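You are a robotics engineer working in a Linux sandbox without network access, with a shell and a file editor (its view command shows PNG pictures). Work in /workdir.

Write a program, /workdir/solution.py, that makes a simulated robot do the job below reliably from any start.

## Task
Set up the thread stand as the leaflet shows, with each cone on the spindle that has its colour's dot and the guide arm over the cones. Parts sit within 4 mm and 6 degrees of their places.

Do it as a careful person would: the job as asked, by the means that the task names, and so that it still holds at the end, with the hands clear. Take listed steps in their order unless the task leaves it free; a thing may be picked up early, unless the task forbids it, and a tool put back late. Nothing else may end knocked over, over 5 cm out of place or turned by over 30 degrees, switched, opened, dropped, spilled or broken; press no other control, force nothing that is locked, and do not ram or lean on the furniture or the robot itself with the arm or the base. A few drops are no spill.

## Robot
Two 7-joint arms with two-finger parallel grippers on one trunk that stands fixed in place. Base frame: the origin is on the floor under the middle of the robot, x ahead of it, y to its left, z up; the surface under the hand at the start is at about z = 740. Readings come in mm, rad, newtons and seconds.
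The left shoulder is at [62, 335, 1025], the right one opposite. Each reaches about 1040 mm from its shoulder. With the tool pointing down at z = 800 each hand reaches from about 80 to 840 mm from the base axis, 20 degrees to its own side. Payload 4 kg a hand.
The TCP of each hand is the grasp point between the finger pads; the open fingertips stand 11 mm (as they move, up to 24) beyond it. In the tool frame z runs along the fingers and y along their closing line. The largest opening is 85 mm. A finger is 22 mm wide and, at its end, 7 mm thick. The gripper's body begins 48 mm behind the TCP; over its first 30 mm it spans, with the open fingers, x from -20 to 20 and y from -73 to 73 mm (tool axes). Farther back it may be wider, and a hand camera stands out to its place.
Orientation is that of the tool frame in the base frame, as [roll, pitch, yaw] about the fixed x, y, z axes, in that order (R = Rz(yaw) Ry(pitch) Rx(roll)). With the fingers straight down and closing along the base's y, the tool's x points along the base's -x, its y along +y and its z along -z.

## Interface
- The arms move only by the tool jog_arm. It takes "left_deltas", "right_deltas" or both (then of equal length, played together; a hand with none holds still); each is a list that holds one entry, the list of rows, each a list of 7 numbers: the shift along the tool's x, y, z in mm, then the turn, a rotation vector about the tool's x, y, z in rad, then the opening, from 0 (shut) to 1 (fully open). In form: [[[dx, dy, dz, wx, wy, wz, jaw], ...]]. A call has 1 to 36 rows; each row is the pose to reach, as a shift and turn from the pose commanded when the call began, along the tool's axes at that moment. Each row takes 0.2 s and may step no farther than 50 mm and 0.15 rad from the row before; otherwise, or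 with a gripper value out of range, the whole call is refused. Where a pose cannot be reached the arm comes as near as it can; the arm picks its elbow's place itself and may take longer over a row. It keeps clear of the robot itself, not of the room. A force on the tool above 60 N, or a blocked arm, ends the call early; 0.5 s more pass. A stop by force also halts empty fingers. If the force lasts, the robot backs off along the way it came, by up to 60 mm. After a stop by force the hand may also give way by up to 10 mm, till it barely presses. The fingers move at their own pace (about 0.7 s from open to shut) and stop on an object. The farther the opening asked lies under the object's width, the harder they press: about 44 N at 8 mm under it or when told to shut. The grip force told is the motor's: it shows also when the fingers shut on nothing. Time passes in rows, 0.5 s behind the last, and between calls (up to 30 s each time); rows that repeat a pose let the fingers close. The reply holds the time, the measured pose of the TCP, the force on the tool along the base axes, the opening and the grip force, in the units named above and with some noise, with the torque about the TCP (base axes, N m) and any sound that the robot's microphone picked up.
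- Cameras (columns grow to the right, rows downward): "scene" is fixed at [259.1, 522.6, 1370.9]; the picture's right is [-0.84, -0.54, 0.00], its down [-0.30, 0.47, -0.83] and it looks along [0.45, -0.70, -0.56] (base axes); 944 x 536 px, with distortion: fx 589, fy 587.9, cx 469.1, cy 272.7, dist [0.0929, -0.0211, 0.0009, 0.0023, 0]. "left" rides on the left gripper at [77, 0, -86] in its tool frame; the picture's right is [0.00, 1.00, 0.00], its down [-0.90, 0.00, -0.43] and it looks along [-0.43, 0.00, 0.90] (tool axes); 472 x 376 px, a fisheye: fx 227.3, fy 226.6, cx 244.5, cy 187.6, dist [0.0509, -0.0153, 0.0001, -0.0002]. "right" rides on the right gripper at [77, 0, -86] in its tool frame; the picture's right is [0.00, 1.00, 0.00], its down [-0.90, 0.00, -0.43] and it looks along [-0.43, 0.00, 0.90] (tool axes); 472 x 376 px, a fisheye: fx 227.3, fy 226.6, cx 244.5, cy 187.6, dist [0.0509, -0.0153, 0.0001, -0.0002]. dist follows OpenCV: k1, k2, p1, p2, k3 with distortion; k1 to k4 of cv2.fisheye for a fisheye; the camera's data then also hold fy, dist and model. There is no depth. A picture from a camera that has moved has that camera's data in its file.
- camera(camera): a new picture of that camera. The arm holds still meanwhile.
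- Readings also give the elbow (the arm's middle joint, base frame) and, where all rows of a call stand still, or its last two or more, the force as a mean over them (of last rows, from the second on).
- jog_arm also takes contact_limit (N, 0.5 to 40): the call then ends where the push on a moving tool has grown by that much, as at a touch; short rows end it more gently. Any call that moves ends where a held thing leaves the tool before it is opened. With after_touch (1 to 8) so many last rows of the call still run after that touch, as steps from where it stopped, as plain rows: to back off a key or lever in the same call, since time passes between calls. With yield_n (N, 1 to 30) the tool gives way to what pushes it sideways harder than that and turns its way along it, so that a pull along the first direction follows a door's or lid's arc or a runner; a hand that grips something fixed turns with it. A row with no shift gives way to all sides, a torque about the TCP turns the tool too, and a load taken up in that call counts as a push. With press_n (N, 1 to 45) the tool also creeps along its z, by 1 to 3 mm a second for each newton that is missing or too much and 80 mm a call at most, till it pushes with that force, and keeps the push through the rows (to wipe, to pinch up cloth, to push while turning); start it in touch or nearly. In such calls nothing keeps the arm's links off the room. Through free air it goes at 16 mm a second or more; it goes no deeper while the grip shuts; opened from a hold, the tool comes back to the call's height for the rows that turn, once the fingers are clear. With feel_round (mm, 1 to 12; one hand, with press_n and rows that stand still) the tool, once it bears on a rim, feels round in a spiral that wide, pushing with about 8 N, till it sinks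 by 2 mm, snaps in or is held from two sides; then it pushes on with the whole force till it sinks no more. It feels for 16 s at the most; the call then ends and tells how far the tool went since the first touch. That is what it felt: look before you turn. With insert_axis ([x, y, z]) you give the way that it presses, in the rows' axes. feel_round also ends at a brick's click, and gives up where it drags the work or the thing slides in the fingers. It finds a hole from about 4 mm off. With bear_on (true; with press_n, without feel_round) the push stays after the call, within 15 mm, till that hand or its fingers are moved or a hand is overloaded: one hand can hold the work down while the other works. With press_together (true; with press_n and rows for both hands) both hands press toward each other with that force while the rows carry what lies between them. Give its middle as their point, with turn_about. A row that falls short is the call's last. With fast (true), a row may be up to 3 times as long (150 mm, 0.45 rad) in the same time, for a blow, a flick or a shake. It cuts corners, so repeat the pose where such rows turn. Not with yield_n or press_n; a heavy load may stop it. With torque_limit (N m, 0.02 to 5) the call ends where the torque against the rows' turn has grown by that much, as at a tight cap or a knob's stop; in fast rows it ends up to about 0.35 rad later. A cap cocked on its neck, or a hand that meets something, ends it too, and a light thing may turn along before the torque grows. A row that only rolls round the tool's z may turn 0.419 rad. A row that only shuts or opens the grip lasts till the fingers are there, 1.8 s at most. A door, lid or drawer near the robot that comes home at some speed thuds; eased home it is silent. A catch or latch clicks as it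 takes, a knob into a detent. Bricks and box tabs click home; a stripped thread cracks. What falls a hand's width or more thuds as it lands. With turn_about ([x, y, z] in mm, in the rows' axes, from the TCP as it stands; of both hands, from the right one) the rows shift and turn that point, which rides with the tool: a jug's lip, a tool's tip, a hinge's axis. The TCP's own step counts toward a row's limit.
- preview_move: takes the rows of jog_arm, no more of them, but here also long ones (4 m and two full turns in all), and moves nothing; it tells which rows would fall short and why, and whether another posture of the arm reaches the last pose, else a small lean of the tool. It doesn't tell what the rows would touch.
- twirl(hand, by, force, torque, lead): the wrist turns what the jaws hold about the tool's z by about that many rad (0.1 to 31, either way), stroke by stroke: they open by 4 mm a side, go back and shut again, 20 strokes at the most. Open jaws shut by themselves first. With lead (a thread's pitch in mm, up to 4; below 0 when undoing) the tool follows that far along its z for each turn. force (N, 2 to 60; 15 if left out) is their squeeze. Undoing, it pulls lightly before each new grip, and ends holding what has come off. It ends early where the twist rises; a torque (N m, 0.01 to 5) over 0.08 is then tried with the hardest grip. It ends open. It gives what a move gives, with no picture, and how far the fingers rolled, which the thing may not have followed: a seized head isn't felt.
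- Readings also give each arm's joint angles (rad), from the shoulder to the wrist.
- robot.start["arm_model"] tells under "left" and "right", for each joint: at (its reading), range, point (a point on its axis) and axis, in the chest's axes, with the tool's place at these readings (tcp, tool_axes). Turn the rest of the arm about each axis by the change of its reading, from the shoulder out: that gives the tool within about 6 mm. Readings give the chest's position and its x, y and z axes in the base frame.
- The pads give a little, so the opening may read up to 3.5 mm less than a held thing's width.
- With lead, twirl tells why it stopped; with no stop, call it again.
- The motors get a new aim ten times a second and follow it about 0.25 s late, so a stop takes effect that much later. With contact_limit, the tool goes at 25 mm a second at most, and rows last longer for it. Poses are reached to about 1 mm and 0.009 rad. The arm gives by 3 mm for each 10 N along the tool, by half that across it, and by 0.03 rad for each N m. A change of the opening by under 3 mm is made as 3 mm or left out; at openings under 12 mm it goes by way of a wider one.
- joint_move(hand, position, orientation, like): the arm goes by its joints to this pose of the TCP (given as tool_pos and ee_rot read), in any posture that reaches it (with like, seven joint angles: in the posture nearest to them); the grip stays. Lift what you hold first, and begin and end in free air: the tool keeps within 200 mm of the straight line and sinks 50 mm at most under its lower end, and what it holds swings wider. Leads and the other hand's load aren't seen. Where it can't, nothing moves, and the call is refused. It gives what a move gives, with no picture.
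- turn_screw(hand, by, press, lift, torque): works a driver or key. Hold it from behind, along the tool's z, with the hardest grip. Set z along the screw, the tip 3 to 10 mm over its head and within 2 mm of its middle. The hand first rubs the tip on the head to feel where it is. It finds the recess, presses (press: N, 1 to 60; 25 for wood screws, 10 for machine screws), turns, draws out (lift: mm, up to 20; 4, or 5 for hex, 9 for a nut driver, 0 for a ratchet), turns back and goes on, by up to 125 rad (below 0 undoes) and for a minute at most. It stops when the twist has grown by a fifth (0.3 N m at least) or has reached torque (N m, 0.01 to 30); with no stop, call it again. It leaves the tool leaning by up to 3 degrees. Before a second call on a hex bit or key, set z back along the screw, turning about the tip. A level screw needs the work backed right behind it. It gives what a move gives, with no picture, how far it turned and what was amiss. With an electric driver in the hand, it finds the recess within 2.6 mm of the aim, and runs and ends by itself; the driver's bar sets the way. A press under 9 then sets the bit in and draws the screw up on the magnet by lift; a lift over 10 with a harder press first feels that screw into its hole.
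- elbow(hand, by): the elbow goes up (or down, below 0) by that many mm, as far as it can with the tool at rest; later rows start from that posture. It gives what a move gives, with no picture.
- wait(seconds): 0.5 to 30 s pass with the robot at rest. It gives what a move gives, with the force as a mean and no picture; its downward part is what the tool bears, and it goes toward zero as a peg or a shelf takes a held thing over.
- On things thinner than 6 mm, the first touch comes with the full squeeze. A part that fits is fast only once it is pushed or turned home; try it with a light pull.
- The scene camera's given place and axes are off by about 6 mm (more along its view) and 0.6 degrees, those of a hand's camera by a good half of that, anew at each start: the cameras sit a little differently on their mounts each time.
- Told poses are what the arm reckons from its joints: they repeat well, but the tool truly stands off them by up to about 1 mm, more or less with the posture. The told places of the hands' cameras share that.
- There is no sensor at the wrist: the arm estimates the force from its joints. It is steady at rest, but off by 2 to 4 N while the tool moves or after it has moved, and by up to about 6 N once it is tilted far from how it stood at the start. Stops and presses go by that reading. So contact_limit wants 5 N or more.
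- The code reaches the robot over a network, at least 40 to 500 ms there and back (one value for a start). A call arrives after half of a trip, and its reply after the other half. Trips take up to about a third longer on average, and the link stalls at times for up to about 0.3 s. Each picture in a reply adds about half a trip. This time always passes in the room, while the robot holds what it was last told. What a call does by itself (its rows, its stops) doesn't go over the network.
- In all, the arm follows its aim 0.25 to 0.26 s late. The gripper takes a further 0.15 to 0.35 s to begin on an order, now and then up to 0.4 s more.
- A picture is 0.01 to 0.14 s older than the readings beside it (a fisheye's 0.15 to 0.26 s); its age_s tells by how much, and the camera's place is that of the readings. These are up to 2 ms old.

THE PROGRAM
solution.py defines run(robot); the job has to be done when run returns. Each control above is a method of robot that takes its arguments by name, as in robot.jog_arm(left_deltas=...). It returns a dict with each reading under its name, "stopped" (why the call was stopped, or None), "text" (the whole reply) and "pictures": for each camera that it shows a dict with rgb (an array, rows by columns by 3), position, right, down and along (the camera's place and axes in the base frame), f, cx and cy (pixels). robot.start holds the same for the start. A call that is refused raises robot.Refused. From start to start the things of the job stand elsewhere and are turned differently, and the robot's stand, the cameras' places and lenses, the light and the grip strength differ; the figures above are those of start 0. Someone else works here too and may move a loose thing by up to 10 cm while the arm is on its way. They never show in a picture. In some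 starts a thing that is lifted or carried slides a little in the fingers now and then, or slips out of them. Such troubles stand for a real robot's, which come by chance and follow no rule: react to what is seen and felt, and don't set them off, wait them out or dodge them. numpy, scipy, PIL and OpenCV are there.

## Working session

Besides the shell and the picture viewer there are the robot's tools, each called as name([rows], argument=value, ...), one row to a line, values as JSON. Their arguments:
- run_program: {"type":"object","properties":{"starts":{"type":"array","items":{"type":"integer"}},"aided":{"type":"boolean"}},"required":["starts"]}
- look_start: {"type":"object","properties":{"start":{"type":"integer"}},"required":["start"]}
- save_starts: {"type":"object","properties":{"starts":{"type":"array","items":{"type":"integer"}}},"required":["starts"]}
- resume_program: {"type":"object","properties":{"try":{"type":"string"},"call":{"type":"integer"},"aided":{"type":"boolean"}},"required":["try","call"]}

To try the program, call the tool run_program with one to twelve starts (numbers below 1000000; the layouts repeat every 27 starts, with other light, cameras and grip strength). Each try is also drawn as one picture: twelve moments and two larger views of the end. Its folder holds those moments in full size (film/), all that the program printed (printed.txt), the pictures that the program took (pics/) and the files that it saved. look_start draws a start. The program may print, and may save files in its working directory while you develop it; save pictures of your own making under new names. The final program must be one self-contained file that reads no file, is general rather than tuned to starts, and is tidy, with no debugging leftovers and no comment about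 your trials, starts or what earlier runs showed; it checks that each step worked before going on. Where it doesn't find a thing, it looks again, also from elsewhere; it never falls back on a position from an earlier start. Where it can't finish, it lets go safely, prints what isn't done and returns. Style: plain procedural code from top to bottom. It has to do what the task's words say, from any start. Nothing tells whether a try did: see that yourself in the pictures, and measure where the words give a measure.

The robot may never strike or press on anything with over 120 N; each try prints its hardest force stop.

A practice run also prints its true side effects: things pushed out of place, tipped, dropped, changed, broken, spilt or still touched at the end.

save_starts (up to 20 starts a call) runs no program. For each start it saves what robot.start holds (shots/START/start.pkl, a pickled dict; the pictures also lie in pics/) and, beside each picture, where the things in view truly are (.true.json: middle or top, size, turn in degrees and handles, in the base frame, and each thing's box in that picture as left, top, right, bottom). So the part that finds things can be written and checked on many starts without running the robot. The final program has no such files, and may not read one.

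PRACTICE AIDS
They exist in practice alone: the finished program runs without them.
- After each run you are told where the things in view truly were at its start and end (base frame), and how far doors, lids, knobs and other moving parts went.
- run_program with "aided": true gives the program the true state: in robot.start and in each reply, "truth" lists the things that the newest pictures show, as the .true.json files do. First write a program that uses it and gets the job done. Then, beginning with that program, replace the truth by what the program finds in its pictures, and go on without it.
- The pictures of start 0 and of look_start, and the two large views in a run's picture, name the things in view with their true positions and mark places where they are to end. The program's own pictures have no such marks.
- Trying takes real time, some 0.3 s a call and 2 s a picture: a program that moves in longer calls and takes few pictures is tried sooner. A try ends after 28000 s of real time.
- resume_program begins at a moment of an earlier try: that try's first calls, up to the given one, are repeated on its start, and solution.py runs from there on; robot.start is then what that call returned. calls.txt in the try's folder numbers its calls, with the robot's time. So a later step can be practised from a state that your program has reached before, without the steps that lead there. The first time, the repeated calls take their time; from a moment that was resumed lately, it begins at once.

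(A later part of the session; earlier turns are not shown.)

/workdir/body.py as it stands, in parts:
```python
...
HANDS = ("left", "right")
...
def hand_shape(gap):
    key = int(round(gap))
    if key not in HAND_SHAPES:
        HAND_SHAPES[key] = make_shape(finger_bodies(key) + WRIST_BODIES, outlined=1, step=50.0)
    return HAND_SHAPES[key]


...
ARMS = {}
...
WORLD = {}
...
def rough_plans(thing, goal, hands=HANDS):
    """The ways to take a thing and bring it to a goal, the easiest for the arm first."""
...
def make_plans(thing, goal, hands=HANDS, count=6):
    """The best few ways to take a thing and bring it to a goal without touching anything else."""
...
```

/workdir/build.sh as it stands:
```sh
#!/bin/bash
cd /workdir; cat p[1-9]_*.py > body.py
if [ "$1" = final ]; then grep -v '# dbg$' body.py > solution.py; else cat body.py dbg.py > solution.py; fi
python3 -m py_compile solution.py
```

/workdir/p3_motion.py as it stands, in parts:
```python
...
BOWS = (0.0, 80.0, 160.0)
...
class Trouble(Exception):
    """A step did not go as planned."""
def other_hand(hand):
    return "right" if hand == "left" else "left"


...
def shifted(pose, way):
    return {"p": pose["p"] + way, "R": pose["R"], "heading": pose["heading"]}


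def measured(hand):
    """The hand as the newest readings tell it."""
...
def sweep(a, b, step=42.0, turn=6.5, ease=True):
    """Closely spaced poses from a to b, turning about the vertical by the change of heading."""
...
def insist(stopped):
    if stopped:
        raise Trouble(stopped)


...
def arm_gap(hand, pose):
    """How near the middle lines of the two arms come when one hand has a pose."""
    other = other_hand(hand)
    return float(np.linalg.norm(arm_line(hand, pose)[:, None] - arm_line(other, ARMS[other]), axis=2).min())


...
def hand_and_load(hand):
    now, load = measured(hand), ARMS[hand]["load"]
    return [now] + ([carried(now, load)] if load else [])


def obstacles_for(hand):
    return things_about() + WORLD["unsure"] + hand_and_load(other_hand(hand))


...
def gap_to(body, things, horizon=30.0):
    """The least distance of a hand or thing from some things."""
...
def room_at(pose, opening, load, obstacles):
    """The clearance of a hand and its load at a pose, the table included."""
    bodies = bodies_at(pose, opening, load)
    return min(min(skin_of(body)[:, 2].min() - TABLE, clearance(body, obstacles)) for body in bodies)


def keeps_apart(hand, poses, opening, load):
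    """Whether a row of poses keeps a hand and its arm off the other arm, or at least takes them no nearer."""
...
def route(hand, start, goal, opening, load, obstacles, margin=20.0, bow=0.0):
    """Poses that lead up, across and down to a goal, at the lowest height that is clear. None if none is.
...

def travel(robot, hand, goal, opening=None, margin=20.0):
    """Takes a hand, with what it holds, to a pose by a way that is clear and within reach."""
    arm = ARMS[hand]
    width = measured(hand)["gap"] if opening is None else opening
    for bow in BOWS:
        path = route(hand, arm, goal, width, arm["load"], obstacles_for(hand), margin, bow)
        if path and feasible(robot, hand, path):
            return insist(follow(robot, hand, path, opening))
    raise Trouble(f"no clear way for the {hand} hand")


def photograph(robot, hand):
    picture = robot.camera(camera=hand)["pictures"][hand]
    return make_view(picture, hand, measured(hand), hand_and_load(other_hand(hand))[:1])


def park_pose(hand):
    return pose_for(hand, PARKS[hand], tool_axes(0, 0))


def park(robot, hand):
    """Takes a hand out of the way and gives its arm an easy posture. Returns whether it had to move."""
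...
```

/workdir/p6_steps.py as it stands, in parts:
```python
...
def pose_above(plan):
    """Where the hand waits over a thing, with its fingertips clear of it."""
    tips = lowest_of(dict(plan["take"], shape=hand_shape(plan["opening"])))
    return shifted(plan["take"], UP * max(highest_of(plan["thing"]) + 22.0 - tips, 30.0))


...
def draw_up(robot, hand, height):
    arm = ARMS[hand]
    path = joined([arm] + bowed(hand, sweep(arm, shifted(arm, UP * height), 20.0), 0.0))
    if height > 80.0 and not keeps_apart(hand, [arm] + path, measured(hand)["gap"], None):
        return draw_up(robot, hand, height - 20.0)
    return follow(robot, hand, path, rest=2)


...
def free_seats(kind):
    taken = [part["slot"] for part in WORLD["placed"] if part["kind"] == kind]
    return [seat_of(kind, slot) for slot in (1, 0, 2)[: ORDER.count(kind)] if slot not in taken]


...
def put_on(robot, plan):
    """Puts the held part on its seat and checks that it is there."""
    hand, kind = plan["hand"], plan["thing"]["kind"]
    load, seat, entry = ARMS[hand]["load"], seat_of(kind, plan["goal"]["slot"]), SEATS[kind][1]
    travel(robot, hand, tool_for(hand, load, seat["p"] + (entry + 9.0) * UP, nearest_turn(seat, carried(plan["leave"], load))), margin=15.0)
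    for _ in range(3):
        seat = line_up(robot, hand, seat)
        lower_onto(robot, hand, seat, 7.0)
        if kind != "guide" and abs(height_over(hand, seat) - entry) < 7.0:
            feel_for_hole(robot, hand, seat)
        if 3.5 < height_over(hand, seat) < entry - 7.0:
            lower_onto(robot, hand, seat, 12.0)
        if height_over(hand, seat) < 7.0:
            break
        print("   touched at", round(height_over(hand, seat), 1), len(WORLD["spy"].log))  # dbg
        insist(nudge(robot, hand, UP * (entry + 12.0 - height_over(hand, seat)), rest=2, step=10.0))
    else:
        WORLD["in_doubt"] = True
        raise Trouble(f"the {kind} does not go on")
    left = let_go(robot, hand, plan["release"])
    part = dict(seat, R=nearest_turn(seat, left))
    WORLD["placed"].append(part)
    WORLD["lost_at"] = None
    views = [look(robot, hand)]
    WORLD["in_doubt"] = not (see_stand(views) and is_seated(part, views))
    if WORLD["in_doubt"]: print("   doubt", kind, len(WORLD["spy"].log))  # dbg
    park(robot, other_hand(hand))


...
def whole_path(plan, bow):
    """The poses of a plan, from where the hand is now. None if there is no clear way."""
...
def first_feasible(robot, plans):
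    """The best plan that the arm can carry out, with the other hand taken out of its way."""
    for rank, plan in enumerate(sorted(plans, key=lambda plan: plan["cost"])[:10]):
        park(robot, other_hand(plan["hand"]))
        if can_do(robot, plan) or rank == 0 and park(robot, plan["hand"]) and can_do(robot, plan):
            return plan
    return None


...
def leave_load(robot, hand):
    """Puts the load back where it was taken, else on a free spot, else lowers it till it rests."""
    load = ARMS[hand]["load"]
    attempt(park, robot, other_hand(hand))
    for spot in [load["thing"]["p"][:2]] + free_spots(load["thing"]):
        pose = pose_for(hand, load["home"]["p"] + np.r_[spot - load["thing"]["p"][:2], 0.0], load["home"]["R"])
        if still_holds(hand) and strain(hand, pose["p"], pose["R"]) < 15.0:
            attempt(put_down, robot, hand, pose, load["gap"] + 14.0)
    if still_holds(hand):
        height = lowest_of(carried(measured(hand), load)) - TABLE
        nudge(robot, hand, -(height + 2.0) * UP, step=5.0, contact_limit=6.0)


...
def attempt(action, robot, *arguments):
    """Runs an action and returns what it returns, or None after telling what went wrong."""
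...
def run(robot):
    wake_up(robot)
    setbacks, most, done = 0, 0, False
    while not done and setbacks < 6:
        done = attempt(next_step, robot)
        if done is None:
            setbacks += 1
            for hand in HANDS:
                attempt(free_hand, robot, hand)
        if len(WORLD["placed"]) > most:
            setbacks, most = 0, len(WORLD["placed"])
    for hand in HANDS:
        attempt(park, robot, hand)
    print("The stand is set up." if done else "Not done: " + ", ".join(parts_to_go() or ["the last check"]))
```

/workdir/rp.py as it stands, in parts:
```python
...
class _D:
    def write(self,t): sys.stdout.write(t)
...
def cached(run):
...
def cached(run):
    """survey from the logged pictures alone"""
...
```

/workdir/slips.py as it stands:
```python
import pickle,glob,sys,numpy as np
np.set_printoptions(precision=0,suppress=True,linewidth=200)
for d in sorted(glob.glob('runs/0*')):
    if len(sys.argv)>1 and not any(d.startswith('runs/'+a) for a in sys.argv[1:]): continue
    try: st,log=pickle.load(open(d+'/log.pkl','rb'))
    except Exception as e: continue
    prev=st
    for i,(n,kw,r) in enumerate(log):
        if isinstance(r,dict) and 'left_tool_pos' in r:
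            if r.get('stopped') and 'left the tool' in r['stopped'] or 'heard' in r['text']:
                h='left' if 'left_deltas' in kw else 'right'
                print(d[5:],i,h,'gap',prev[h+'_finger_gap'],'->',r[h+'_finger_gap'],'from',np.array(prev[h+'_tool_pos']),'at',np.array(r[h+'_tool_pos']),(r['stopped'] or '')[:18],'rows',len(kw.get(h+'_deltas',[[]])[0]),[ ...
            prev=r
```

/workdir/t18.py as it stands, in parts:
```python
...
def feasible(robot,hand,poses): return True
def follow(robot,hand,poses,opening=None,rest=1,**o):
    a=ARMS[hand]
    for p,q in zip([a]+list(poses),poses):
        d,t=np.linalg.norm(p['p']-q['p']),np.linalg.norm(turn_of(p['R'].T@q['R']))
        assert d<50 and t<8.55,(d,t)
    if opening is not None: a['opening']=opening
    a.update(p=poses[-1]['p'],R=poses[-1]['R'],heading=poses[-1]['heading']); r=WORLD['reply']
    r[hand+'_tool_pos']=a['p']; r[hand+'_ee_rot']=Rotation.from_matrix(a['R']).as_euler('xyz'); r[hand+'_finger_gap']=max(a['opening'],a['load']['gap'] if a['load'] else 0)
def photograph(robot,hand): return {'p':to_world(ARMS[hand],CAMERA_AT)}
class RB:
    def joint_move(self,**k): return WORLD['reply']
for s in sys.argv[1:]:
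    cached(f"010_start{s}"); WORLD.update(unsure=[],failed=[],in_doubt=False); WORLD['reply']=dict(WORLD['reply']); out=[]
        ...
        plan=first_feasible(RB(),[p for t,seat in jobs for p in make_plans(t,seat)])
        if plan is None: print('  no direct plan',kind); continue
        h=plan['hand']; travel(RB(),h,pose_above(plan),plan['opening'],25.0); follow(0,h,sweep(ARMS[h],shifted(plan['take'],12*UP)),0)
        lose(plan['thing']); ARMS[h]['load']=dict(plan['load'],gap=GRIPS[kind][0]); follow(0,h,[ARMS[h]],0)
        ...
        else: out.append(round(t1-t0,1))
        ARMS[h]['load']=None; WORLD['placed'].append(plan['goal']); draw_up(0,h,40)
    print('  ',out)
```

```bash
cd /workdir && python3 - <<'E'
s=open('t18.py').read()
s=s.replace("if plan is None: print('  no direct plan',kind); continue","if plan is None:\n            ps=[p for t,seat in jobs for p in make_plans(t,seat)]; print('  no direct plan',kind,[t['p'] for t in things],[(p['hand'],round(p['cost'],1),whole_path(p,0) is not None) for p in ps][:6], [len(rough_plans(t,seat)) for t,seat in jobs]); continue")
s=s.replace("draw_up(0,h,40)","draw_up(0,h,40); park(RB(),other_hand(h))")
open('t18.py','w').write(s)
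E
for s in 2 5 6 7 9; do (python3 t18.py $s > v/t18_$s.txt 2>&1 &) ; done; sleep 75; cat v/t18_[25679].txt | cut -c1-250; nproc; grep -a -h "^guide" runs/010_start{2,6,7,9}/detail.txt runs/011_start6/detail.txt | head
```

```text
== 2 [697.21 115.34 739.59] 91
   mast left 1.3 head 91 [(0, 252, 47), (90, 248, 38)] 0.9 1.0
  no direct plan guide [array([ 834.81, -255.22,  739.52])] [] [0]
   [7.4, 3.6, 3.0, 2.2, 1.9, 1.0, 1.6, 0.9, 1.1]
== 6 [ 689.32 -139.62  739.74] -82
   mast left 1.4 head 98 [(-15, 312, 46), (75, 248, 38)] 0.4 0.4
  no direct plan guide [array([ 801.04, -459.79,  739.22])] [] [0]
   [11.9, 9.4, 4.9, 1.6, 0.8, 0.7, 0.9, 0.5, 0.4]
== 7 [ 668.93 -161.63  739.74] -85
   mast left 1.5 head 95 [(30, 312, 46), (-30, 252, 47)] 1.0 0.7
Traceback (most recent call last):
  File "/workdir/t18.py", line 33, in <module>
    ARMS[h]['load']=None; WORLD['placed'].append(plan['goal']); draw_up(0,h,40); park(RB(),other_hand(h))
                                                                                 ~~~~^^^^^^^^^^^^^^^^^^^^
  File "/workdir/p3_motion.py", line 365, in park
    travel(robot, hand, goal, 85.0)
    ~~~~~~^^^^^^^^^^^^^^^^^^^^^^^^^
  File "/workdir/p3_motion.py", line 347, in travel
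    raise Trouble(f"no clear way for the {hand} hand")
Trouble: no clear way for the right hand
== 9 [636.91 -43.76 739.87] -69
   mast left 2.7 head 111 [(45, 252, 47), (-15, 312, 46)] 0.5 0.5
  no direct plan guide [array([ 620.77, -369.79,  739.37])] [] [0]
   [10.9, 8.4, 4.2, 2.0, 0.9, 0.6, 0.9, 0.5, 0.3]
2
guide [ 835.18 -255.31  740.42] right 5.4 3 90 20 False 275
guide [493.52 -97.87 740.  ] left 0.6 -90 0 10 True 290
guide [ 836.47 -400.63  740.2 ] right 5.8 47 0 34 False 234
guide [511.06 157.21 740.  ] right 0.7 90 5 20 True 249
guide [ 620.34 -369.68  740.3 ] right 5.4 -5 -90 10 False 304
guide [ 504.59 -300.63  740.  ] right 0.8 91 21 20 True 318
guide [ 504.42 -300.68  740.21] right 0.8 90 22 20 True 379
guide [ 502.78 -297.72  740.22] right 0.8 90 22 20 True 443
guide [ 504.21 -296.88  740.18] right 0.8 89 21 20 True 505
guide [ 801.   -459.88  739.23] right 5.1 -5 90 20 False 305
```

```bash
cd /workdir && cat v/t18_5.txt | cut -c1-250; python3 - <<'E'
s=open('t18.py').read()
s=s.replace("park(RB(),other_hand(h))","dbgpark(other_hand(h))")
s=s.replace("for s in sys.argv[1:]:","""def dbgpark(o):
    try: park(RB(),o)
    except Trouble:
        print('park failed',{k:(ARMS[k]['p'],round(ARMS[k]['heading']),ARMS[k]['R'][:,2]) for k in HANDS})
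        ka=keeps_apart; globals()['keeps_apart']=lambda *a:True
        path=route(o,ARMS[o],park_pose(o),85,None,obstacles_for(o))
        print(path and [(round(arm_gap(o,p)),round(gap_to(dict(p,shape=hand_shape(85)),hand_and_load(other_hand(o))))) for p in [ARMS[o]]+path][:14], path and [p['p'] for p in path[:6]]); globals()['keeps_apart']=ka
        raise
for s in sys.argv[1:]:""")
open('t18.py','w').write(s)
E
python3 t18.py 7 2>&1 | head -5 | cut -c1-700
```

```text
== 7 [ 668.93 -161.63  739.74] -85
   mast left 1.5 head 95 [(30, 312, 46), (-30, 252, 47)] 0.4 0.3
park failed {'left': (array([ 715.07, -136.13,  996.59]), 95, array([ 0.07, -0.82, -0.57])), 'right': (array([570.79, -73.43, 857.46]), -30, array([ 0.59, -0.34, -0.73]))}
[(214, 30), (202, 30), (188, 29), (176, 30), (164, 30), (159, 30), (156, 20), (156, 22), (165, 30), (177, 30), (191, 30), (208, 30), (228, 30), (253, 30)] [array([570.79, -73.43, 877.78]), array([570.79, -73.43, 904.97]), array([570.79, -73.43, 936.91]), array([570.79, -73.43, 970.55]), array([ 570.79,  -73.43, 1002.5 ]), array([ 570.79,  -73.43, 1029.68])]
Traceback (most recent call last):
```

```bash
cd /workdir && python3 - <<'E'
def sub(f,a,b,n=1):
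    s=open(f).read(); assert s.count(a)==n,(f,a,s.count(a)); open(f,'w').write(s.replace(a,b))
def cut(f,a,b,new):
    s=open(f).read(); i=s.index(a); j=s.index(b,i); open(f,'w').write(s[:i]+new+s[j:])
f='p3_motion.py'
cut(f,'def travel(','def photograph(','''def travel(robot, hand, goal, opening=None, margin=20.0):
    """Takes a hand, with what it holds, to a pose by a way that is clear and within reach.

    Where there is none, a hand in free air first backs off along its fingers.
    """
    arm, obstacles = ARMS[hand], obstacles_for(hand)
    width = measured(hand)["gap"] if opening is None else opening
    for back, bow in itertools.product((0.0, 60.0, 120.0), BOWS):
        lead = sweep(arm, shifted(arm, -back * arm["R"][:, 2])) if back else []
        if any(room_at(pose, width, arm["load"], obstacles) < 15.0 for pose in lead):
            break
        path = route(hand, ([arm] + lead)[-1], goal, width, arm["load"], obstacles, margin, bow)
        if path and keeps_apart(hand, [arm] + lead, width, arm["load"]) and feasible(robot, hand, lead + path):
            return insist(follow(robot, hand, lead + path, opening))
    raise Trouble(f"no clear way for the {hand} hand")


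''')
s=open(f).read()
s=s.rstrip('\n')+'''


def make_room(robot, hand):
    """Parks the other hand, after this one if it is in the way."""
    try:
        park(robot, other_hand(hand))
    except Trouble:
        if ARMS[hand]["load"] is None:
            park(robot, hand)
        park(robot, other_hand(hand))


'''
open(f,'w').write(s)
sub('p4_survey.py','park(robot, other_hand(hand))','make_room(robot, hand)')
f='p6_steps.py'
sub(f,'    park(robot, other_hand(hand))\n','    make_room(robot, hand)\n')
sub(f,'park(robot, other_hand(plan["hand"]))','make_room(robot, plan["hand"])')
sub(f,'attempt(park, robot, other_hand(hand))','attempt(make_room, robot, hand)')
sub(f,'''    for hand in HANDS:
        attempt(park, robot, hand)
''','''    for hand in HANDS:
        attempt(make_room, robot, hand)
''')
E
cat v/t18_5.txt | cut -c1-250; python3 t18.py 7 2>&1 | head -5 | cut -c1-400
```

```text
== 5 [634.83  34.05 739.8 ] -87
  no direct plan dish [array([570.5 , 423.02, 739.85]), array([627.8 , 214.18, 739.86]), array([459.05, 206.13, 740.27])] [('left', np.float64(2.8), False), ('left', np.float64(2.8), False), ('left', np.float64(2.9), False), ('left', np.float64(2.9),
  no direct plan dish [array([570.5 , 423.02, 739.85]), array([627.8 , 214.18, 739.86]), array([459.05, 206.13, 740.27])] [('left', np.float64(2.8), False), ('left', np.float64(2.8), False), ('left', np.float64(2.9), False), ('left', np.float64(2.9),
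  no direct plan dish [array([570.5 , 423.02, 739.85]), array([627.8 , 214.18, 739.86]), array([459.05, 206.13, 740.27])] [('left', np.float64(2.8), False), ('left', np.float64(2.8), False), ('left', np.float64(2.9), False), ('left', np.float64(2.9),
  no direct plan holder [array([630.52, 320.46, 740.24]), array([738.91, 232.01, 740.21]), array([693.82, 405.65, 740.25])] [('left', 0.2, False), ('left', 0.2, False), ('left', 0.2, False), ('left', 0.2, False), ('left', 0.2, False), ('left', 0.2, F
  no direct plan holder [array([630.52, 320.46, 740.24]), array([738.91, 232.01, 740.21]), array([693.82, 405.65, 740.25])] [('left', 0.2, False), ('left', 0.2, False), ('left', 0.2, False), ('left', 0.2, False), ('left', 0.2, False), ('left', 0.2, F
  no direct plan holder [array([630.52, 320.46, 740.24]), array([738.91, 232.01, 740.21]), array([693.82, 405.65, 740.25])] [('left', 0.2, False), ('left', 0.2, False), ('left', 0.2, False), ('left', 0.2, False), ('left', 0.2, False), ('left', 0.2, F
   mast left 1.7 head 93 [(-30, 248, 38), (60, 252, 47)] 0.4 0.4
   guide right 1.8 head 93 [(-15, 228, 31), (-105, 228, 31)] 0.2 0.3
   [3.7, 0.5, 0.2]
== 7 [ 668.93 -161.63  739.74] -85
   mast left 1.5 head 95 [(30, 312, 46), (-30, 252, 47)] 0.4 0.3
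  no direct plan guide [array([ 836.85, -400.98,  739.33])] [] [0]
   [3.1, 2.0, 0.9, 1.0, 0.5, 0.4, 0.6, 0.4, 0.3]
```

```bash
cd /workdir && cat > t21.py <<'E'
exec(open('/workdir/t18.py').read().split('def dbgpark')[0])
cached('010_start5'); WORLD['reply']=dict(WORLD['reply'])
print({k:(ARMS[k]['p'],ARMS[k]['heading']) for k in HANDS}, WORLD['reply']['left_tool_pos'],WORLD['reply']['right_tool_pos'], WORLD['heights'].max())
t=[t for t in WORLD['loose'] if t['kind']=='holder'][0]
plan=make_plans(t,free_seats('holder')[0])[0]
print(route('left',ARMS['left'],pose_above(plan),plan['opening'],None,obstacles_for('left'),25.0) is not None)
keeps_apart=lambda *a:True
print(route('left',ARMS['left'],pose_above(plan),plan['opening'],None,obstacles_for('left'),25.0) is not None)
E
python3 t21.py
```

```text
{'left': (array([ 450.,  450., 1030.]), 0.0), 'right': (array([ 450., -450., 1030.]), 3.552713678800501e-15)} [450.0, 399.6, 1029.6] [524.6, 50.3, 930.4] 300.0
True
True
```

```bash
cd /workdir && ./build.sh
```

```text
(no output)
```

run_program(starts=[38,39,40,41,42,43,44,45,46,47,48,49])

```text
start 38: the program ran to its end; ended at 831 s after 393 calls; force stops 0; side effects: none; picture: runs/012_start38/film.png
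truly, at the start (base frame, mm): stand base middle [599.0, 50.0, 784.0], turned -90.0 degrees; cone dish middle [426.0, 295.0, 745.0], turned -172.0 degrees; cone holder middle [552.0, 434.0, 761.0], turned -126.0 degrees; cone dish middle [586.0, 260.0, 745.0], turned 101.0 degrees; cone holder middle [735.0, 373.0, 761.0], turned -90.0 degrees; cone dish middle [727.0, 137.0, 745.0], turned 81.0 degrees; cone holder middle [709.0, 266.0, 761.0], turned -34.0 degrees; overlock cone middle [725.0, 33.0, 795.0], turned -74.0 degrees; overlock cone middle [557.0, -151.0, 795.0], turned -60.0 degrees; overlock cone middle [401.0, -85.0, 795.0], turned 100.0 degrees; square mast middle [453.0, 123.0, 746.0], turned 121.0 degrees; guide arm middle [816.0, -238.0, 753.0], turned 34.0 degrees; roll spindle middle [530.0, 500.0, 767.0], turned 90.0 degrees; roll spindle middle [610.0, 500.0, 767.0], turned 90.0 degrees; spindle block middle [610.0, 500.0, 749.0], turned -90.0 degrees; roll spindle middle [690.0, 500.0, 767.0], turned 90.0 degrees
truly, at the end (base frame, mm): stand base middle [599.0, 50.0, 784.0], turned -90.0 degrees; cone dish middle [585.0, -35.0, 763.0], turned -152.0 degrees; cone dish middle [585.0, 135.0, 763.0], turned 102.0 degrees; cone dish middle [585.0, 50.0, 763.0], turned 108.0 degrees; overlock cone middle [585.0, 134.0, 817.0], turned -46.0 degrees; overlock cone middle [585.0, 50.0, 817.0], turned -61.0 degrees; overlock cone middle [585.0, -34.0, 817.0], turned 39.0 degrees; square mast middle [645.0, 50.0, 858.0], turned -90.0 degrees; guide arm middle [613.0, 50.0, 948.0], turned -90.0 degrees; roll spindle middle [530.0, 500.0, 767.0], turned 90.0 degrees; roll spindle middle [610.0, 500.0, 767.0], turned 90.0 degrees; spindle block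 middle [610.0, 500.0, 749.0], turned -90.0 degrees; folded teal t-shirt middle [436.0, -664.0, 770.0], turned -89.0 degrees; folded teal t-shirt middle [442.0, -658.0, 750.0], turned -91.0 degrees; roll spindle middle [690.0, 500.0, 767.0], turned 90.0 degrees; guide bar middle [487.0, 700.0, 746.0], turned -90.0 degrees
  [171] ['heard: thud']
Setback: stopped in row 9 (left hand): the held thing left the tool; the commanded pose is now the measured one
   at 172 placed 5
   found [('holder', 724.0, 338.0, 740.0, 1.0, 0.93)] [] 189
  [219] ['heard: thud']
Setback: stopped in row 10 (left hand): the held thing left the tool; the commanded pose is now the measured one
   at 220 placed 6
   found [('cone', 485.0, -39.0, 740.0, 1.0, 0.85)] [] 243
The stand is set up.

start 39: the program ran to its end; ended at 719 s after 322 calls; force stops 0; side effects: none; picture: runs/012_start39/film.png
truly, at the start (base frame, mm): stand base middle [704.0, -121.0, 784.0], turned -85.0 degrees; cone dish middle [836.0, -5.0, 745.0], turned 29.0 degrees; cone holder middle [469.0, -47.0, 761.0], turned -10.0 degrees; cone dish middle [657.0, 182.0, 745.0], turned 2.0 degrees; cone holder middle [710.0, 78.0, 761.0], turned 124.0 degrees; cone dish middle [749.0, 261.0, 745.0], turned 38.0 degrees; cone holder middle [545.0, 296.0, 761.0], turned -106.0 degrees; overlock cone middle [452.0, -191.0, 795.0], turned 179.0 degrees; overlock cone middle [585.0, -348.0, 795.0], turned -170.0 degrees; overlock cone middle [531.0, -131.0, 795.0], turned -1.0 degrees; square mast middle [600.0, -44.0, 746.0], turned 141.0 degrees; guide arm middle [876.0, -388.0, 753.0], turned -140.0 degrees; roll spindle middle [630.0, 350.0, 767.0], turned 90.0 degrees
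truly, at the end (base frame, mm): stand base middle [704.0, -121.0, 784.0], turned -85.0 degrees; cone dish middle [698.0, -206.0, 763.0], turned 33.0 degrees; cone dish middle [691.0, -122.0, 763.0], turned 8.0 degrees; cone dish middle [683.0, -37.0, 763.0], turned 29.0 degrees; overlock cone middle [683.0, -37.0, 817.0], turned 172.0 degrees; overlock cone middle [691.0, -122.0, 817.0], turned -166.0 degrees; overlock cone middle [698.0, -206.0, 817.0], turned 2.0 degrees; square mast middle [750.0, -117.0, 858.0], turned -85.0 degrees; guide arm middle [719.0, -120.0, 948.0], turned -85.0 degrees; guide bar middle [587.0, 550.0, 746.0], turned -90.0 degrees; roll spindle middle [630.0, 350.0, 767.0], turned 90.0 degrees; dispenser base middle [687.0, 550.0, 771.0], turned -90.0 degrees; roll spindle middle [710.0, 350.0, 767.0], turned 90.0 degrees; spindle block middle [710.0, 350.0, 749.0], turned -90.0 degrees; roll spindle middle [790.0, 350.0, 767.0], turned 90.0 degrees; label roll middle [630.0, 755.0, 768.0], turned 10.0 degrees
The stand is set up.

start 40: the program ran to its end; ended at 656 s after 323 calls; force stops 0; side effects: none; picture: runs/012_start40/film.png
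truly, at the start (base frame, mm): stand base middle [603.0, -127.0, 784.0], turned -94.0 degrees; cone dish middle [411.0, -144.0, 745.0], turned -158.0 degrees; cone holder middle [714.0, -106.0, 761.0], turned -76.0 degrees; cone dish middle [414.0, 9.0, 745.0], turned -89.0 degrees; cone holder middle [614.0, 137.0, 761.0], turned 150.0 degrees; cone dish middle [713.0, 157.0, 745.0], turned 167.0 degrees; cone holder middle [562.0, 59.0, 761.0], turned 56.0 degrees; overlock cone middle [612.0, -354.0, 795.0], turned 175.0 degrees; overlock cone middle [448.0, -324.0, 795.0], turned 0.0 degrees; overlock cone middle [406.0, -235.0, 795.0], turned 161.0 degrees; square mast middle [493.0, -35.0, 746.0], turned 145.0 degrees; guide arm middle [825.0, -334.0, 753.0], turned -166.0 degrees; roll spindle middle [530.0, 350.0, 767.0], turned 90.0 degrees; roll spindle middle [610.0, 350.0, 767.0], turned 90.0 degrees; spindle block middle [610.0, 350.0, 749.0], turned -90.0 degrees; roll spindle middle [690.0, 350.0, 767.0], turned 90.0 degrees
truly, at the end (base frame, mm): stand base middle [603.0, -127.0, 784.0], turned -94.0 degrees; cone dish middle [594.0, -41.0, 763.0], turned -145.0 degrees; cone dish middle [584.0, -211.0, 763.0], turned -101.0 degrees; cone dish middle [589.0, -126.0, 763.0], turned 164.0 degrees; overlock cone middle [594.0, -40.0, 817.0], turned 173.0 degrees; overlock cone middle [590.0, -125.0, 817.0], turned 3.0 degrees; overlock cone middle [584.0, -210.0, 817.0], turned 164.0 degrees; square mast middle [649.0, -130.0, 858.0], turned -94.0 degrees; guide arm middle [617.0, -128.0, 948.0], turned -94.0 degrees; roll spindle middle [530.0, 350.0, 767.0], turned 90.0 degrees; guide bar middle [487.0, 550.0, 746.0], turned -90.0 degrees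; roll spindle middle [610.0, 350.0, 767.0], turned 90.0 degrees; dispenser base middle [587.0, 550.0, 771.0], turned -90.0 degrees; spindle block middle [610.0, 350.0, 749.0], turned -90.0 degrees; roll spindle middle [690.0, 350.0, 767.0], turned 90.0 degrees; folded teal t-shirt middle [436.0, -814.0, 770.0], turned -89.0 degrees
The stand is set up.

start 41: the program ran to its end; ended at 814 s after 411 calls; force stops 0; side effects: none; picture: runs/012_start41/film.png
truly, at the start (base frame, mm): stand base middle [600.0, 1.0, 784.0], turned -90.0 degrees; cone dish middle [411.0, 122.0, 745.0], turned 104.0 degrees; cone holder middle [692.0, 207.0, 761.0], turned 59.0 degrees; cone dish middle [651.0, 351.0, 745.0], turned -153.0 degrees; cone holder middle [693.0, 270.0, 761.0], turned 157.0 degrees; cone dish middle [572.0, 222.0, 745.0], turned 18.0 degrees; cone holder middle [430.0, 309.0, 761.0], turned 66.0 degrees; overlock cone middle [642.0, -307.0, 795.0], turned -82.0 degrees; overlock cone middle [733.0, 53.0, 795.0], turned 41.0 degrees; overlock cone middle [412.0, -26.0, 795.0], turned 4.0 degrees; square mast middle [482.0, -2.0, 746.0], turned 144.0 degrees; guide arm middle [821.0, -205.0, 753.0], turned 22.0 degrees; roll spindle middle [530.0, 450.0, 767.0], turned 90.0 degrees; roll spindle middle [610.0, 450.0, 767.0], turned 90.0 degrees; spindle block middle [610.0, 450.0, 749.0], turned -90.0 degrees; roll spindle middle [690.0, 450.0, 767.0], turned 90.0 degrees
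truly, at the end (base frame, mm): stand base middle [600.0, 1.0, 784.0], turned -90.0 degrees; cone dish middle [586.0, 2.0, 763.0], turned 104.0 degrees; cone dish middle [585.0, -84.0, 763.0], turned -148.0 degrees; cone dish middle [586.0, 87.0, 763.0], turned 15.0 degrees; overlock cone middle [586.0, 88.0, 817.0], turned -82.0 degrees; overlock cone middle [586.0, 1.0, 817.0], turned 36.0 degrees; overlock cone middle [586.0, -82.0, 817.0], turned 1.0 degrees; square mast middle [646.0, 1.0, 858.0], turned 90.0 degrees; guide arm middle [614.0, 1.0, 948.0], turned -90.0 degrees; roll spindle middle [530.0, 450.0, 767.0], turned 90.0 degrees; roll spindle middle [610.0, 450.0, 767.0], turned 90.0 degrees; spindle block middle [610.0, 450.0, 749.0], turned -90.0 degrees; guide bar middle [487.0, 650.0, 746.0], turned -90.0 degrees; roll spindle middle [690.0, 450.0, 767.0], turned 90.0 degrees; folded teal t-shirt middle [436.0, -714.0, 770.0], turned -89.0 degrees; dispenser base middle [587.0, 650.0, 771.0], turned -90.0 degrees
Setback: stopped in row 10 (left hand): the held thing left the tool; the commanded pose is now the measured one
   at 264 placed 9
   found [('mast', 459.0, 226.0, 746.0, -0.0, 0.97)] [] 280
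  [294] ['heard: thud']
Setback: stopped in row 14 (right hand): the held thing left the tool; the commanded pose is now the measured one
   at 295 placed 9
   found [('mast', 471.0, 206.0, 746.0, 0.0, 0.91)] [] 317
The stand is set up.

start 42: the program ran to its end; ended at 610 s after 331 calls; force stops 0; side effects: none; picture: runs/012_start42/film.png
truly, at the start (base frame, mm): stand base middle [677.0, -48.0, 784.0], turned -92.0 degrees; cone dish middle [761.0, 315.0, 745.0], turned 166.0 degrees; cone holder middle [591.0, 201.0, 761.0], turned -21.0 degrees; cone dish middle [573.0, 283.0, 745.0], turned 2.0 degrees; cone holder middle [495.0, -24.0, 761.0], turned 42.0 degrees; cone dish middle [691.0, 214.0, 745.0], turned 144.0 degrees; cone holder middle [414.0, 76.0, 761.0], turned 151.0 degrees; overlock cone middle [678.0, -291.0, 795.0], turned -163.0 degrees; overlock cone middle [546.0, -442.0, 795.0], turned 80.0 degrees; overlock cone middle [423.0, -238.0, 795.0], turned -95.0 degrees; square mast middle [564.0, -60.0, 746.0], turned 152.0 degrees; guide arm middle [816.0, -299.0, 753.0], turned -82.0 degrees; roll spindle middle [580.0, 400.0, 767.0], turned 90.0 degrees
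truly, at the end (base frame, mm): stand base middle [677.0, -48.0, 784.0], turned -92.0 degrees; cone dish middle [666.0, 38.0, 763.0], turned 162.0 degrees; cone dish middle [661.0, -132.0, 763.0], turned 2.0 degrees; cone dish middle [664.0, -48.0, 763.0], turned 146.0 degrees; overlock cone middle [666.0, 38.0, 817.0], turned -164.0 degrees; overlock cone middle [664.0, -47.0, 817.0], turned 86.0 degrees; overlock cone middle [662.0, -133.0, 817.0], turned -87.0 degrees; square mast middle [724.0, -49.0, 858.0], turned 88.0 degrees; guide arm middle [692.0, -48.0, 948.0], turned -92.0 degrees; roll spindle middle [580.0, 400.0, 767.0], turned 90.0 degrees; guide bar middle [537.0, 600.0, 746.0], turned -90.0 degrees; roll spindle middle [660.0, 400.0, 767.0], turned 90.0 degrees; spindle block middle [660.0, 400.0, 749.0], turned -90.0 degrees; dispenser base middle [637.0, 600.0, 771.0], turned -90.0 degrees; roll spindle middle [740.0, 400.0, 767.0], turned 90.0 degrees; folded teal t-shirt middle [486.0, -764.0, 770.0], turned -89.0 degrees
A holder is no longer where it was.
Setback: something has been moved
   at 150 placed 4
   found [('holder', 540.0, 145.0, 740.0, 1.0, 0.92)] [] 160
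The stand is set up.

start 43: the program ran to its end; ended at 838 s after 412 calls; force stops 0; side effects: none; picture: runs/012_start43/film.png
truly, at the start (base frame, mm): stand base middle [673.0, -99.0, 784.0], turned -90.0 degrees; cone dish middle [573.0, 176.0, 745.0], turned 106.0 degrees; cone holder middle [688.0, 84.0, 761.0], turned -115.0 degrees; cone dish middle [722.0, 155.0, 745.0], turned -86.0 degrees; cone holder middle [450.0, -47.0, 761.0], turned 5.0 degrees; cone dish middle [802.0, -73.0, 745.0], turned -68.0 degrees; cone holder middle [600.0, 91.0, 761.0], turned -65.0 degrees; overlock cone middle [665.0, -506.0, 795.0], turned 111.0 degrees; overlock cone middle [847.0, -254.0, 795.0], turned 33.0 degrees; overlock cone middle [684.0, -310.0, 795.0], turned 109.0 degrees; square mast middle [539.0, -91.0, 746.0], turned 163.0 degrees; guide arm middle [828.0, -431.0, 753.0], turned 85.0 degrees; roll spindle middle [630.0, 350.0, 767.0], turned 90.0 degrees; roll spindle middle [710.0, 350.0, 767.0], turned 90.0 degrees
truly, at the end (base frame, mm): stand base middle [673.0, -99.0, 784.0], turned -90.0 degrees; cone dish middle [659.0, -98.0, 763.0], turned 88.0 degrees; cone dish middle [659.0, -183.0, 763.0], turned -73.0 degrees; cone dish middle [658.0, -14.0, 763.0], turned -74.0 degrees; overlock cone middle [658.0, -13.0, 817.0], turned 83.0 degrees; overlock cone middle [658.0, -99.0, 817.0], turned 62.0 degrees; overlock cone middle [660.0, -184.0, 817.0], turned 103.0 degrees; square mast middle [719.0, -99.0, 858.0], turned 90.0 degrees; guide arm middle [687.0, -99.0, 948.0], turned -90.0 degrees; guide bar middle [587.0, 550.0, 746.0], turned -90.0 degrees; roll spindle middle [630.0, 350.0, 767.0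], turned 90.0 degrees; dispenser base middle [688.0, 550.0, 771.0], turned -90.0 degrees; roll spindle middle [710.0, 350.0, 767.0], turned 90.0 degrees; spindle block middle [710.0, 350.0, 749.0], turned -90.0 degrees; roll spindle middle [790.0, 350.0, 767.0], turned 90.0 degrees; label roll middle [630.0, 755.0, 768.0], turned 10.0 degrees
  [95] ['heard: thud']
Setback: stopped in row 8 (left hand): the held thing left the tool; the commanded pose is now the measured one
   at 96 placed 1
   found [('dish', 715.0, 142.0, 740.0, 1.0, 0.96)] [] 116
  [256] ['heard: thud']
Setback: stopped in row 9 (right hand): the held thing left the tool; the commanded pose is now the measured one
   at 257 placed 7
   found [('cone', 647.0, -495.0, 740.0, 1.0, 0.78)] [] 278
REFUSED joint_move it found no way there; nothing moved
Setback: it found no way there; nothing moved
   at 402 placed 11
The stand is set up.

start 44: the program ran to its end; ended at 540 s after 281 calls; force stops 0; side effects: none; picture: runs/012_start44/film.png
truly, at the start (base frame, mm): stand base middle [676.0, 26.0, 784.0], turned -92.0 degrees; cone dish middle [794.0, 235.0, 745.0], turned -119.0 degrees; cone holder middle [813.0, 422.0, 761.0], turned -179.0 degrees; cone dish middle [511.0, 1.0, 745.0], turned -162.0 degrees; cone holder middle [705.0, 384.0, 761.0], turned -9.0 degrees; cone dish middle [488.0, 217.0, 745.0], turned -46.0 degrees; cone holder middle [580.0, 223.0, 761.0], turned 8.0 degrees; overlock cone middle [690.0, -320.0, 795.0], turned 31.0 degrees; overlock cone middle [453.0, 116.0, 795.0], turned -98.0 degrees; overlock cone middle [520.0, -90.0, 795.0], turned -178.0 degrees; square mast middle [575.0, 33.0, 746.0], turned 140.0 degrees; guide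 arm middle [914.0, -208.0, 753.0], turned -35.0 degrees; roll spindle middle [630.0, 500.0, 767.0], turned 90.0 degrees
truly, at the end (base frame, mm): stand base middle [676.0, 26.0, 784.0], turned -92.0 degrees; cone dish middle [662.0, 27.0, 763.0], turned -118.0 degrees; cone dish middle [664.0, 111.0, 763.0], turned -156.0 degrees; cone dish middle [659.0, -58.0, 763.0], turned -38.0 degrees; overlock cone middle [664.0, 112.0, 817.0], turned 45.0 degrees; overlock cone middle [662.0, 26.0, 817.0], turned -97.0 degrees; overlock cone middle [659.0, -58.0, 817.0], turned 178.0 degrees; square mast middle [724.0, 24.0, 858.0], turned -92.0 degrees; guide arm middle [914.0, -208.0, 753.0], turned -35.0 degrees; roll spindle middle [630.0, 500.0, 767.0], turned 90.0 degrees; folded teal t-shirt middle [536.0, -664.0, 770.0], turned -89.0 degrees; folded teal t-shirt middle [542.0, -658.0, 750.0], turned -91.0 degrees; roll spindle middle [710.0, 500.0, 767.0], turned 90.0 degrees; spindle block middle [710.0, 500.0, 749.0], turned -90.0 degrees; guide bar middle [587.0, 700.0, 746.0], turned -90.0 degrees; roll spindle middle [790.0, 500.0, 767.0], turned 90.0 degrees
Setback: there is no way to bring a guide to its place
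   at 278 placed 10
Setback: there is no way to bring a guide to its place
   at 279 placed 10
Setback: there is no way to bring a guide to its place
   at 279 placed 10
Setback: there is no way to bring a guide to its place
   at 279 placed 10
Setback: there is no way to bring a guide to its place
   at 279 placed 10
Setback: there is no way to bring a guide to its place
   at 279 placed 10
Not done: guide

start 45: the program ran to its end; ended at 633 s after 311 calls; force stops 0; side effects: none; picture: runs/012_start45/film.png
truly, at the start (base frame, mm): stand base middle [575.0, -111.0, 784.0], turned -90.0 degrees; cone dish middle [602.0, 108.0, 745.0], turned -55.0 degrees; cone holder middle [398.0, 199.0, 761.0], turned 16.0 degrees; cone dish middle [357.0, -84.0, 745.0], turned 9.0 degrees; cone holder middle [682.0, 246.0, 761.0], turned 127.0 degrees; cone dish middle [406.0, 80.0, 745.0], turned -38.0 degrees; cone holder middle [525.0, 139.0, 761.0], turned 102.0 degrees; overlock cone middle [865.0, -251.0, 795.0], turned 101.0 degrees; overlock cone middle [622.0, -304.0, 795.0], turned -63.0 degrees; overlock cone middle [413.0, -248.0, 795.0], turned -110.0 degrees; square mast middle [461.0, -98.0, 746.0], turned 135.0 degrees; guide arm middle [748.0, -376.0, 753.0], turned -85.0 degrees; roll spindle middle [530.0, 350.0, 767.0], turned 90.0 degrees; roll spindle middle [610.0, 350.0, 767.0], turned 90.0 degrees; spindle block middle [610.0, 350.0, 749.0], turned -90.0 degrees
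truly, at the end (base frame, mm): stand base middle [575.0, -111.0, 784.0], turned -90.0 degrees; cone dish middle [561.0, -112.0, 763.0], turned -41.0 degrees; cone dish middle [562.0, -196.0, 763.0], turned 9.0 degrees; cone dish middle [561.0, -26.0, 763.0], turned -31.0 degrees; overlock cone middle [561.0, -26.0, 817.0], turned 75.0 degrees; overlock cone middle [562.0, -111.0, 817.0], turned -59.0 degrees; overlock cone middle [563.0, -196.0, 817.0], turned -105.0 degrees; square mast middle [621.0, -111.0, 858.0], turned 90.0 degrees; guide arm middle [590.0, -111.0, 948.0], turned -89.0 degrees; roll spindle middle [530.0, 350.0, 767.0], turned 90.0 degrees; guide bar middle [487.0, 550.0, 746.0], turned -90.0 degrees; roll spindle middle [610.0, 350.0, 767.0], turned 90.0 degrees; dispenser base middle [588.0, 550.0, 771.0], turned -90.0 degrees; spindle block middle [610.0, 350.0, 749.0], turned -90.0 degrees; roll spindle middle [690.0, 350.0, 767.0], turned 90.0 degrees; label roll middle [530.0, 755.0, 768.0], turned 10.0 degrees
The stand is set up.

start 46: the program ran to its end; ended at 1530 s after 667 calls; force stops 0; side effects: none; picture: runs/012_start46/film.png
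truly, at the start (base frame, mm): stand base middle [742.0, -141.0, 784.0], turned 83.0 degrees; cone dish middle [517.0, 32.0, 745.0], turned -45.0 degrees; cone holder middle [618.0, 122.0, 761.0], turned -86.0 degrees; cone dish middle [769.0, 165.0, 745.0], turned 118.0 degrees; cone holder middle [787.0, 82.0, 761.0], turned -159.0 degrees; cone dish middle [533.0, 200.0, 745.0], turned 118.0 degrees; cone holder middle [695.0, 30.0, 761.0], turned -9.0 degrees; overlock cone middle [507.0, -236.0, 795.0], turned 133.0 degrees; overlock cone middle [582.0, -341.0, 795.0], turned -27.0 degrees; overlock cone middle [779.0, -418.0, 795.0], turned -144.0 degrees; square mast middle [611.0, -135.0, 746.0], turned 152.0 degrees; guide arm middle [727.0, -576.0, 753.0], turned -158.0 degrees; roll spindle middle [630.0, 300.0, 767.0], turned 90.0 degrees; roll spindle middle [710.0, 300.0, 767.0], turned 90.0 degrees; spindle block middle [710.0, 300.0, 749.0], turned -90.0 degrees
truly, at the end (base frame, mm): stand base middle [742.0, -141.0, 784.0], turned 83.0 degrees; cone dish middle [756.0, -143.0, 763.0], turned -40.0 degrees; cone dish middle [767.0, -58.0, 763.0], turned 113.0 degrees; cone dish middle [746.0, -226.0, 763.0], turned 117.0 degrees; overlock cone middle [746.0, -226.0, 817.0], turned 144.0 degrees; overlock cone middle [756.0, -142.0, 817.0], turned -36.0 degrees; overlock cone middle [767.0, -58.0, 817.0], turned -140.0 degrees; square mast middle [611.0, -136.0, 746.0], turned -78.0 degrees; guide arm middle [716.0, -137.0, 827.0], turned 83.0 degrees; guide bar middle [587.0, 500.0, 746.0], turned -90.0 degrees; roll spindle middle [630.0, 300.0, 767.0], turned 90.0 degrees; dispenser base middle [687.0, 500.0, 771.0], turned -90.0 degrees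; roll spindle middle [710.0, 300.0, 767.0], turned 90.0 degrees; label roll middle [630.0, 705.0, 768.0], turned 10.0 degrees; spindle block middle [710.0, 300.0, 749.0], turned -90.0 degrees
Setback: stopped in row 4 (right hand): the held thing left the tool; the commanded pose is now the measured one
   at 262 placed 9
The missed mast is on its seat.
Setback: stopped in row 6 (right hand): the held thing left the tool; the commanded pose is now the measured one
   at 298 placed 10
   found [('guide', 518.0, 11.0, 740.0, 1.0, 0.88)] [] 321
   doubt guide 349
A guide is not on its seat.
   found [] [('guide', 'plain', 1)] 415
Setback: no guide is to be seen
   at 415 placed 10
   found [] [('guide', 'plain', 1)] 464
Setback: no guide is to be seen
   at 464 placed 10
   found [] [('guide', 'plain', 1)] 516
Setback: no guide is to be seen
   at 516 placed 10
   found [] [('guide', 'plain', 1)] 565
Setback: no guide is to be seen
   at 565 placed 10
   found [] [('guide', 'plain', 1)] 614
Setback: no guide is to be seen
   at 614 placed 10
   found [] [('guide', 'plain', 1)] 664
Setback: no guide is to be seen
   at 664 placed 10
Not done: guide

start 47: the program ran to its end; ended at 560 s after 304 calls; force stops 0; side effects: none; picture: runs/012_start47/film.png
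truly, at the start (base frame, mm): stand base middle [596.0, -10.0, 784.0], turned -90.0 degrees; cone dish middle [432.0, 237.0, 745.0], turned 161.0 degrees; cone holder middle [689.0, 357.0, 761.0], turned -143.0 degrees; cone dish middle [384.0, -28.0, 745.0], turned 158.0 degrees; cone holder middle [734.0, -1.0, 761.0], turned 176.0 degrees; cone dish middle [665.0, 252.0, 745.0], turned 5.0 degrees; cone holder middle [453.0, 340.0, 761.0], turned 47.0 degrees; overlock cone middle [511.0, -254.0, 795.0], turned 179.0 degrees; overlock cone middle [723.0, 89.0, 795.0], turned -87.0 degrees; overlock cone middle [611.0, -284.0, 795.0], turned 135.0 degrees; square mast middle [493.0, 80.0, 746.0], turned 142.0 degrees; guide arm middle [780.0, -272.0, 753.0], turned 147.0 degrees; roll spindle middle [530.0, 450.0, 767.0], turned 90.0 degrees; roll spindle middle [610.0, 450.0, 767.0], turned 90.0 degrees
truly, at the end (base frame, mm): stand base middle [596.0, -10.0, 784.0], turned -90.0 degrees; cone dish middle [582.0, -95.0, 763.0], turned -166.0 degrees; cone dish middle [581.0, 76.0, 763.0], turned 163.0 degrees; cone dish middle [582.0, -10.0, 763.0], turned -5.0 degrees; overlock cone middle [581.0, 75.0, 817.0], turned -176.0 degrees; overlock cone middle [582.0, -9.0, 817.0], turned -87.0 degrees; overlock cone middle [582.0, -94.0, 817.0], turned 137.0 degrees; square mast middle [507.0, -17.0, 746.0], turned 179.0 degrees; guide arm middle [780.0, -272.0, 753.0], turned 147.0 degrees; roll spindle middle [530.0, 450.0, 767.0], turned 90.0 degrees; roll spindle middle [610.0, 450.0, 767.0], turned 90.0 degrees; spindle block middle [610.0, 450.0, 749.0], turned -90.0 degrees; guide bar middle [487.0, 650.0, 746.0], turned -90.0 degrees; roll spindle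 middle [690.0, 450.0, 767.0], turned 90.0 degrees; dispenser base middle [588.0, 650.0, 771.0], turned -90.0 degrees; folded teal t-shirt middle [436.0, -714.0, 770.0], turned -89.0 degrees
A mast is no longer where it was.
Setback: something has been moved
   at 249 placed 9
   found [('mast', 507.0, -18.0, 746.0, 0.0, 0.7)] [] 301
Setback: there is no way to bring a mast to its place
   at 301 placed 9
Setback: there is no way to bring a mast to its place
   at 302 placed 9
Setback: there is no way to bring a mast to its place
   at 302 placed 9
Setback: there is no way to bring a mast to its place
   at 302 placed 9
Setback: there is no way to bring a mast to its place
   at 302 placed 9
Not done: mast, guide

start 48: the program ran to its end; ended at 655 s after 324 calls; force stops 0; side effects: none; picture: runs/012_start48/film.png
truly, at the start (base frame, mm): stand base middle [631.0, -123.0, 784.0], turned -89.0 degrees; cone dish middle [401.0, -158.0, 745.0], turned -174.0 degrees; cone holder middle [726.0, 255.0, 761.0], turned -119.0 degrees; cone dish middle [430.0, -56.0, 745.0], turned -105.0 degrees; cone holder middle [599.0, 204.0, 761.0], turned -139.0 degrees; cone dish middle [562.0, 95.0, 745.0], turned 114.0 degrees; cone holder middle [451.0, 176.0, 761.0], turned 86.0 degrees; overlock cone middle [555.0, -383.0, 795.0], turned -21.0 degrees; overlock cone middle [487.0, -252.0, 795.0], turned 122.0 degrees; overlock cone middle [657.0, -325.0, 795.0], turned -101.0 degrees; square mast middle [526.0, -89.0, 746.0], turned 137.0 degrees; guide arm middle [819.0, -393.0, 753.0], turned -25.0 degrees; roll spindle middle [580.0, 350.0, 767.0], turned 90.0 degrees; roll spindle middle [660.0, 350.0, 767.0], turned 90.0 degrees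; spindle block middle [660.0, 350.0, 749.0], turned -90.0 degrees
truly, at the end (base frame, mm): stand base middle [631.0, -123.0, 784.0], turned -89.0 degrees; cone dish middle [616.0, -38.0, 763.0], turned 178.0 degrees; cone dish middle [619.0, -209.0, 763.0], turned -102.0 degrees; cone dish middle [618.0, -124.0, 763.0], turned 106.0 degrees; overlock cone middle [617.0, -38.0, 817.0], turned -13.0 degrees; overlock cone middle [618.0, -123.0, 817.0], turned 124.0 degrees; overlock cone middle [619.0, -208.0, 817.0], turned -106.0 degrees; square mast middle [677.0, -123.0, 858.0], turned 91.0 degrees; guide arm middle [646.0, -123.0, 948.0], turned -89.0 degrees; roll spindle middle [580.0, 350.0, 767.0], turned 90.0 degrees; guide bar middle [537.0, 550.0, 746.0], turned -90.0 degrees; roll spindle middle [660.0, 350.0, 767.0], turned 90.0 degrees; dispenser base middle [637.0, 550.0, 771.0], turned -90.0 degrees; spindle block middle [660.0, 350.0, 749.0], turned -90.0 degrees; label roll middle [580.0, 755.0, 768.0], turned 10.0 degrees; folded teal t-shirt middle [486.0, -814.0, 770.0], turned -89.0 degrees
The stand is set up.

start 49: the program ran to its end; ended at 572 s after 315 calls; force stops 0; side effects: none; picture: runs/012_start49/film.png
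truly, at the start (base frame, mm): stand base middle [626.0, 42.0, 784.0], turned -88.0 degrees; cone dish middle [752.0, 245.0, 745.0], turned -77.0 degrees; cone holder middle [642.0, 268.0, 761.0], turned 140.0 degrees; cone dish middle [425.0, 14.0, 745.0], turned 139.0 degrees; cone holder middle [458.0, 211.0, 761.0], turned -154.0 degrees; cone dish middle [764.0, 101.0, 745.0], turned 91.0 degrees; cone holder middle [679.0, 386.0, 761.0], turned 125.0 degrees; overlock cone middle [773.0, -244.0, 795.0], turned -131.0 degrees; overlock cone middle [765.0, -40.0, 795.0], turned -35.0 degrees; overlock cone middle [596.0, -222.0, 795.0], turned -20.0 degrees; square mast middle [535.0, 0.0, 746.0], turned 141.0 degrees; guide arm middle [583.0, -350.0, 753.0], turned -160.0 degrees; roll spindle middle [580.0, 450.0, 767.0], turned 90.0 degrees
truly, at the end (base frame, mm): stand base middle [626.0, 42.0, 784.0], turned -88.0 degrees; cone dish middle [612.0, 42.0, 763.0], turned -69.0 degrees; cone dish middle [609.0, 127.0, 763.0], turned 151.0 degrees; cone dish middle [614.0, -43.0, 763.0], turned 97.0 degrees; cone holder middle [614.0, -43.0, 783.0], turned 123.0 degrees; overlock cone middle [609.0, 127.0, 817.0], turned -127.0 degrees; overlock cone middle [611.0, 42.0, 817.0], turned -35.0 degrees; overlock cone middle [614.0, -42.0, 817.0], turned -23.0 degrees; square mast middle [672.0, 44.0, 858.0], turned 91.0 degrees; guide arm middle [640.0, 44.0, 948.0], turned -88.0 degrees; spindle block middle [660.0, 450.0, 749.0], turned -90.0 degrees; guide bar middle [537.0, 650.0, 746.0], turned -90.0 degrees; folded teal t-shirt middle [486.0, -714.0, 770.0], turned -89.0 degrees; folded teal t-shirt middle [492.0, -708.0, 750.0], turned -91.0 degrees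; roll spindle middle [740.0, 450.0, 767.0], turned 90.0 degrees; dispenser base middle [637.0, 650.0, 771.0], turned -90.0 degrees
The stand is set up.
```

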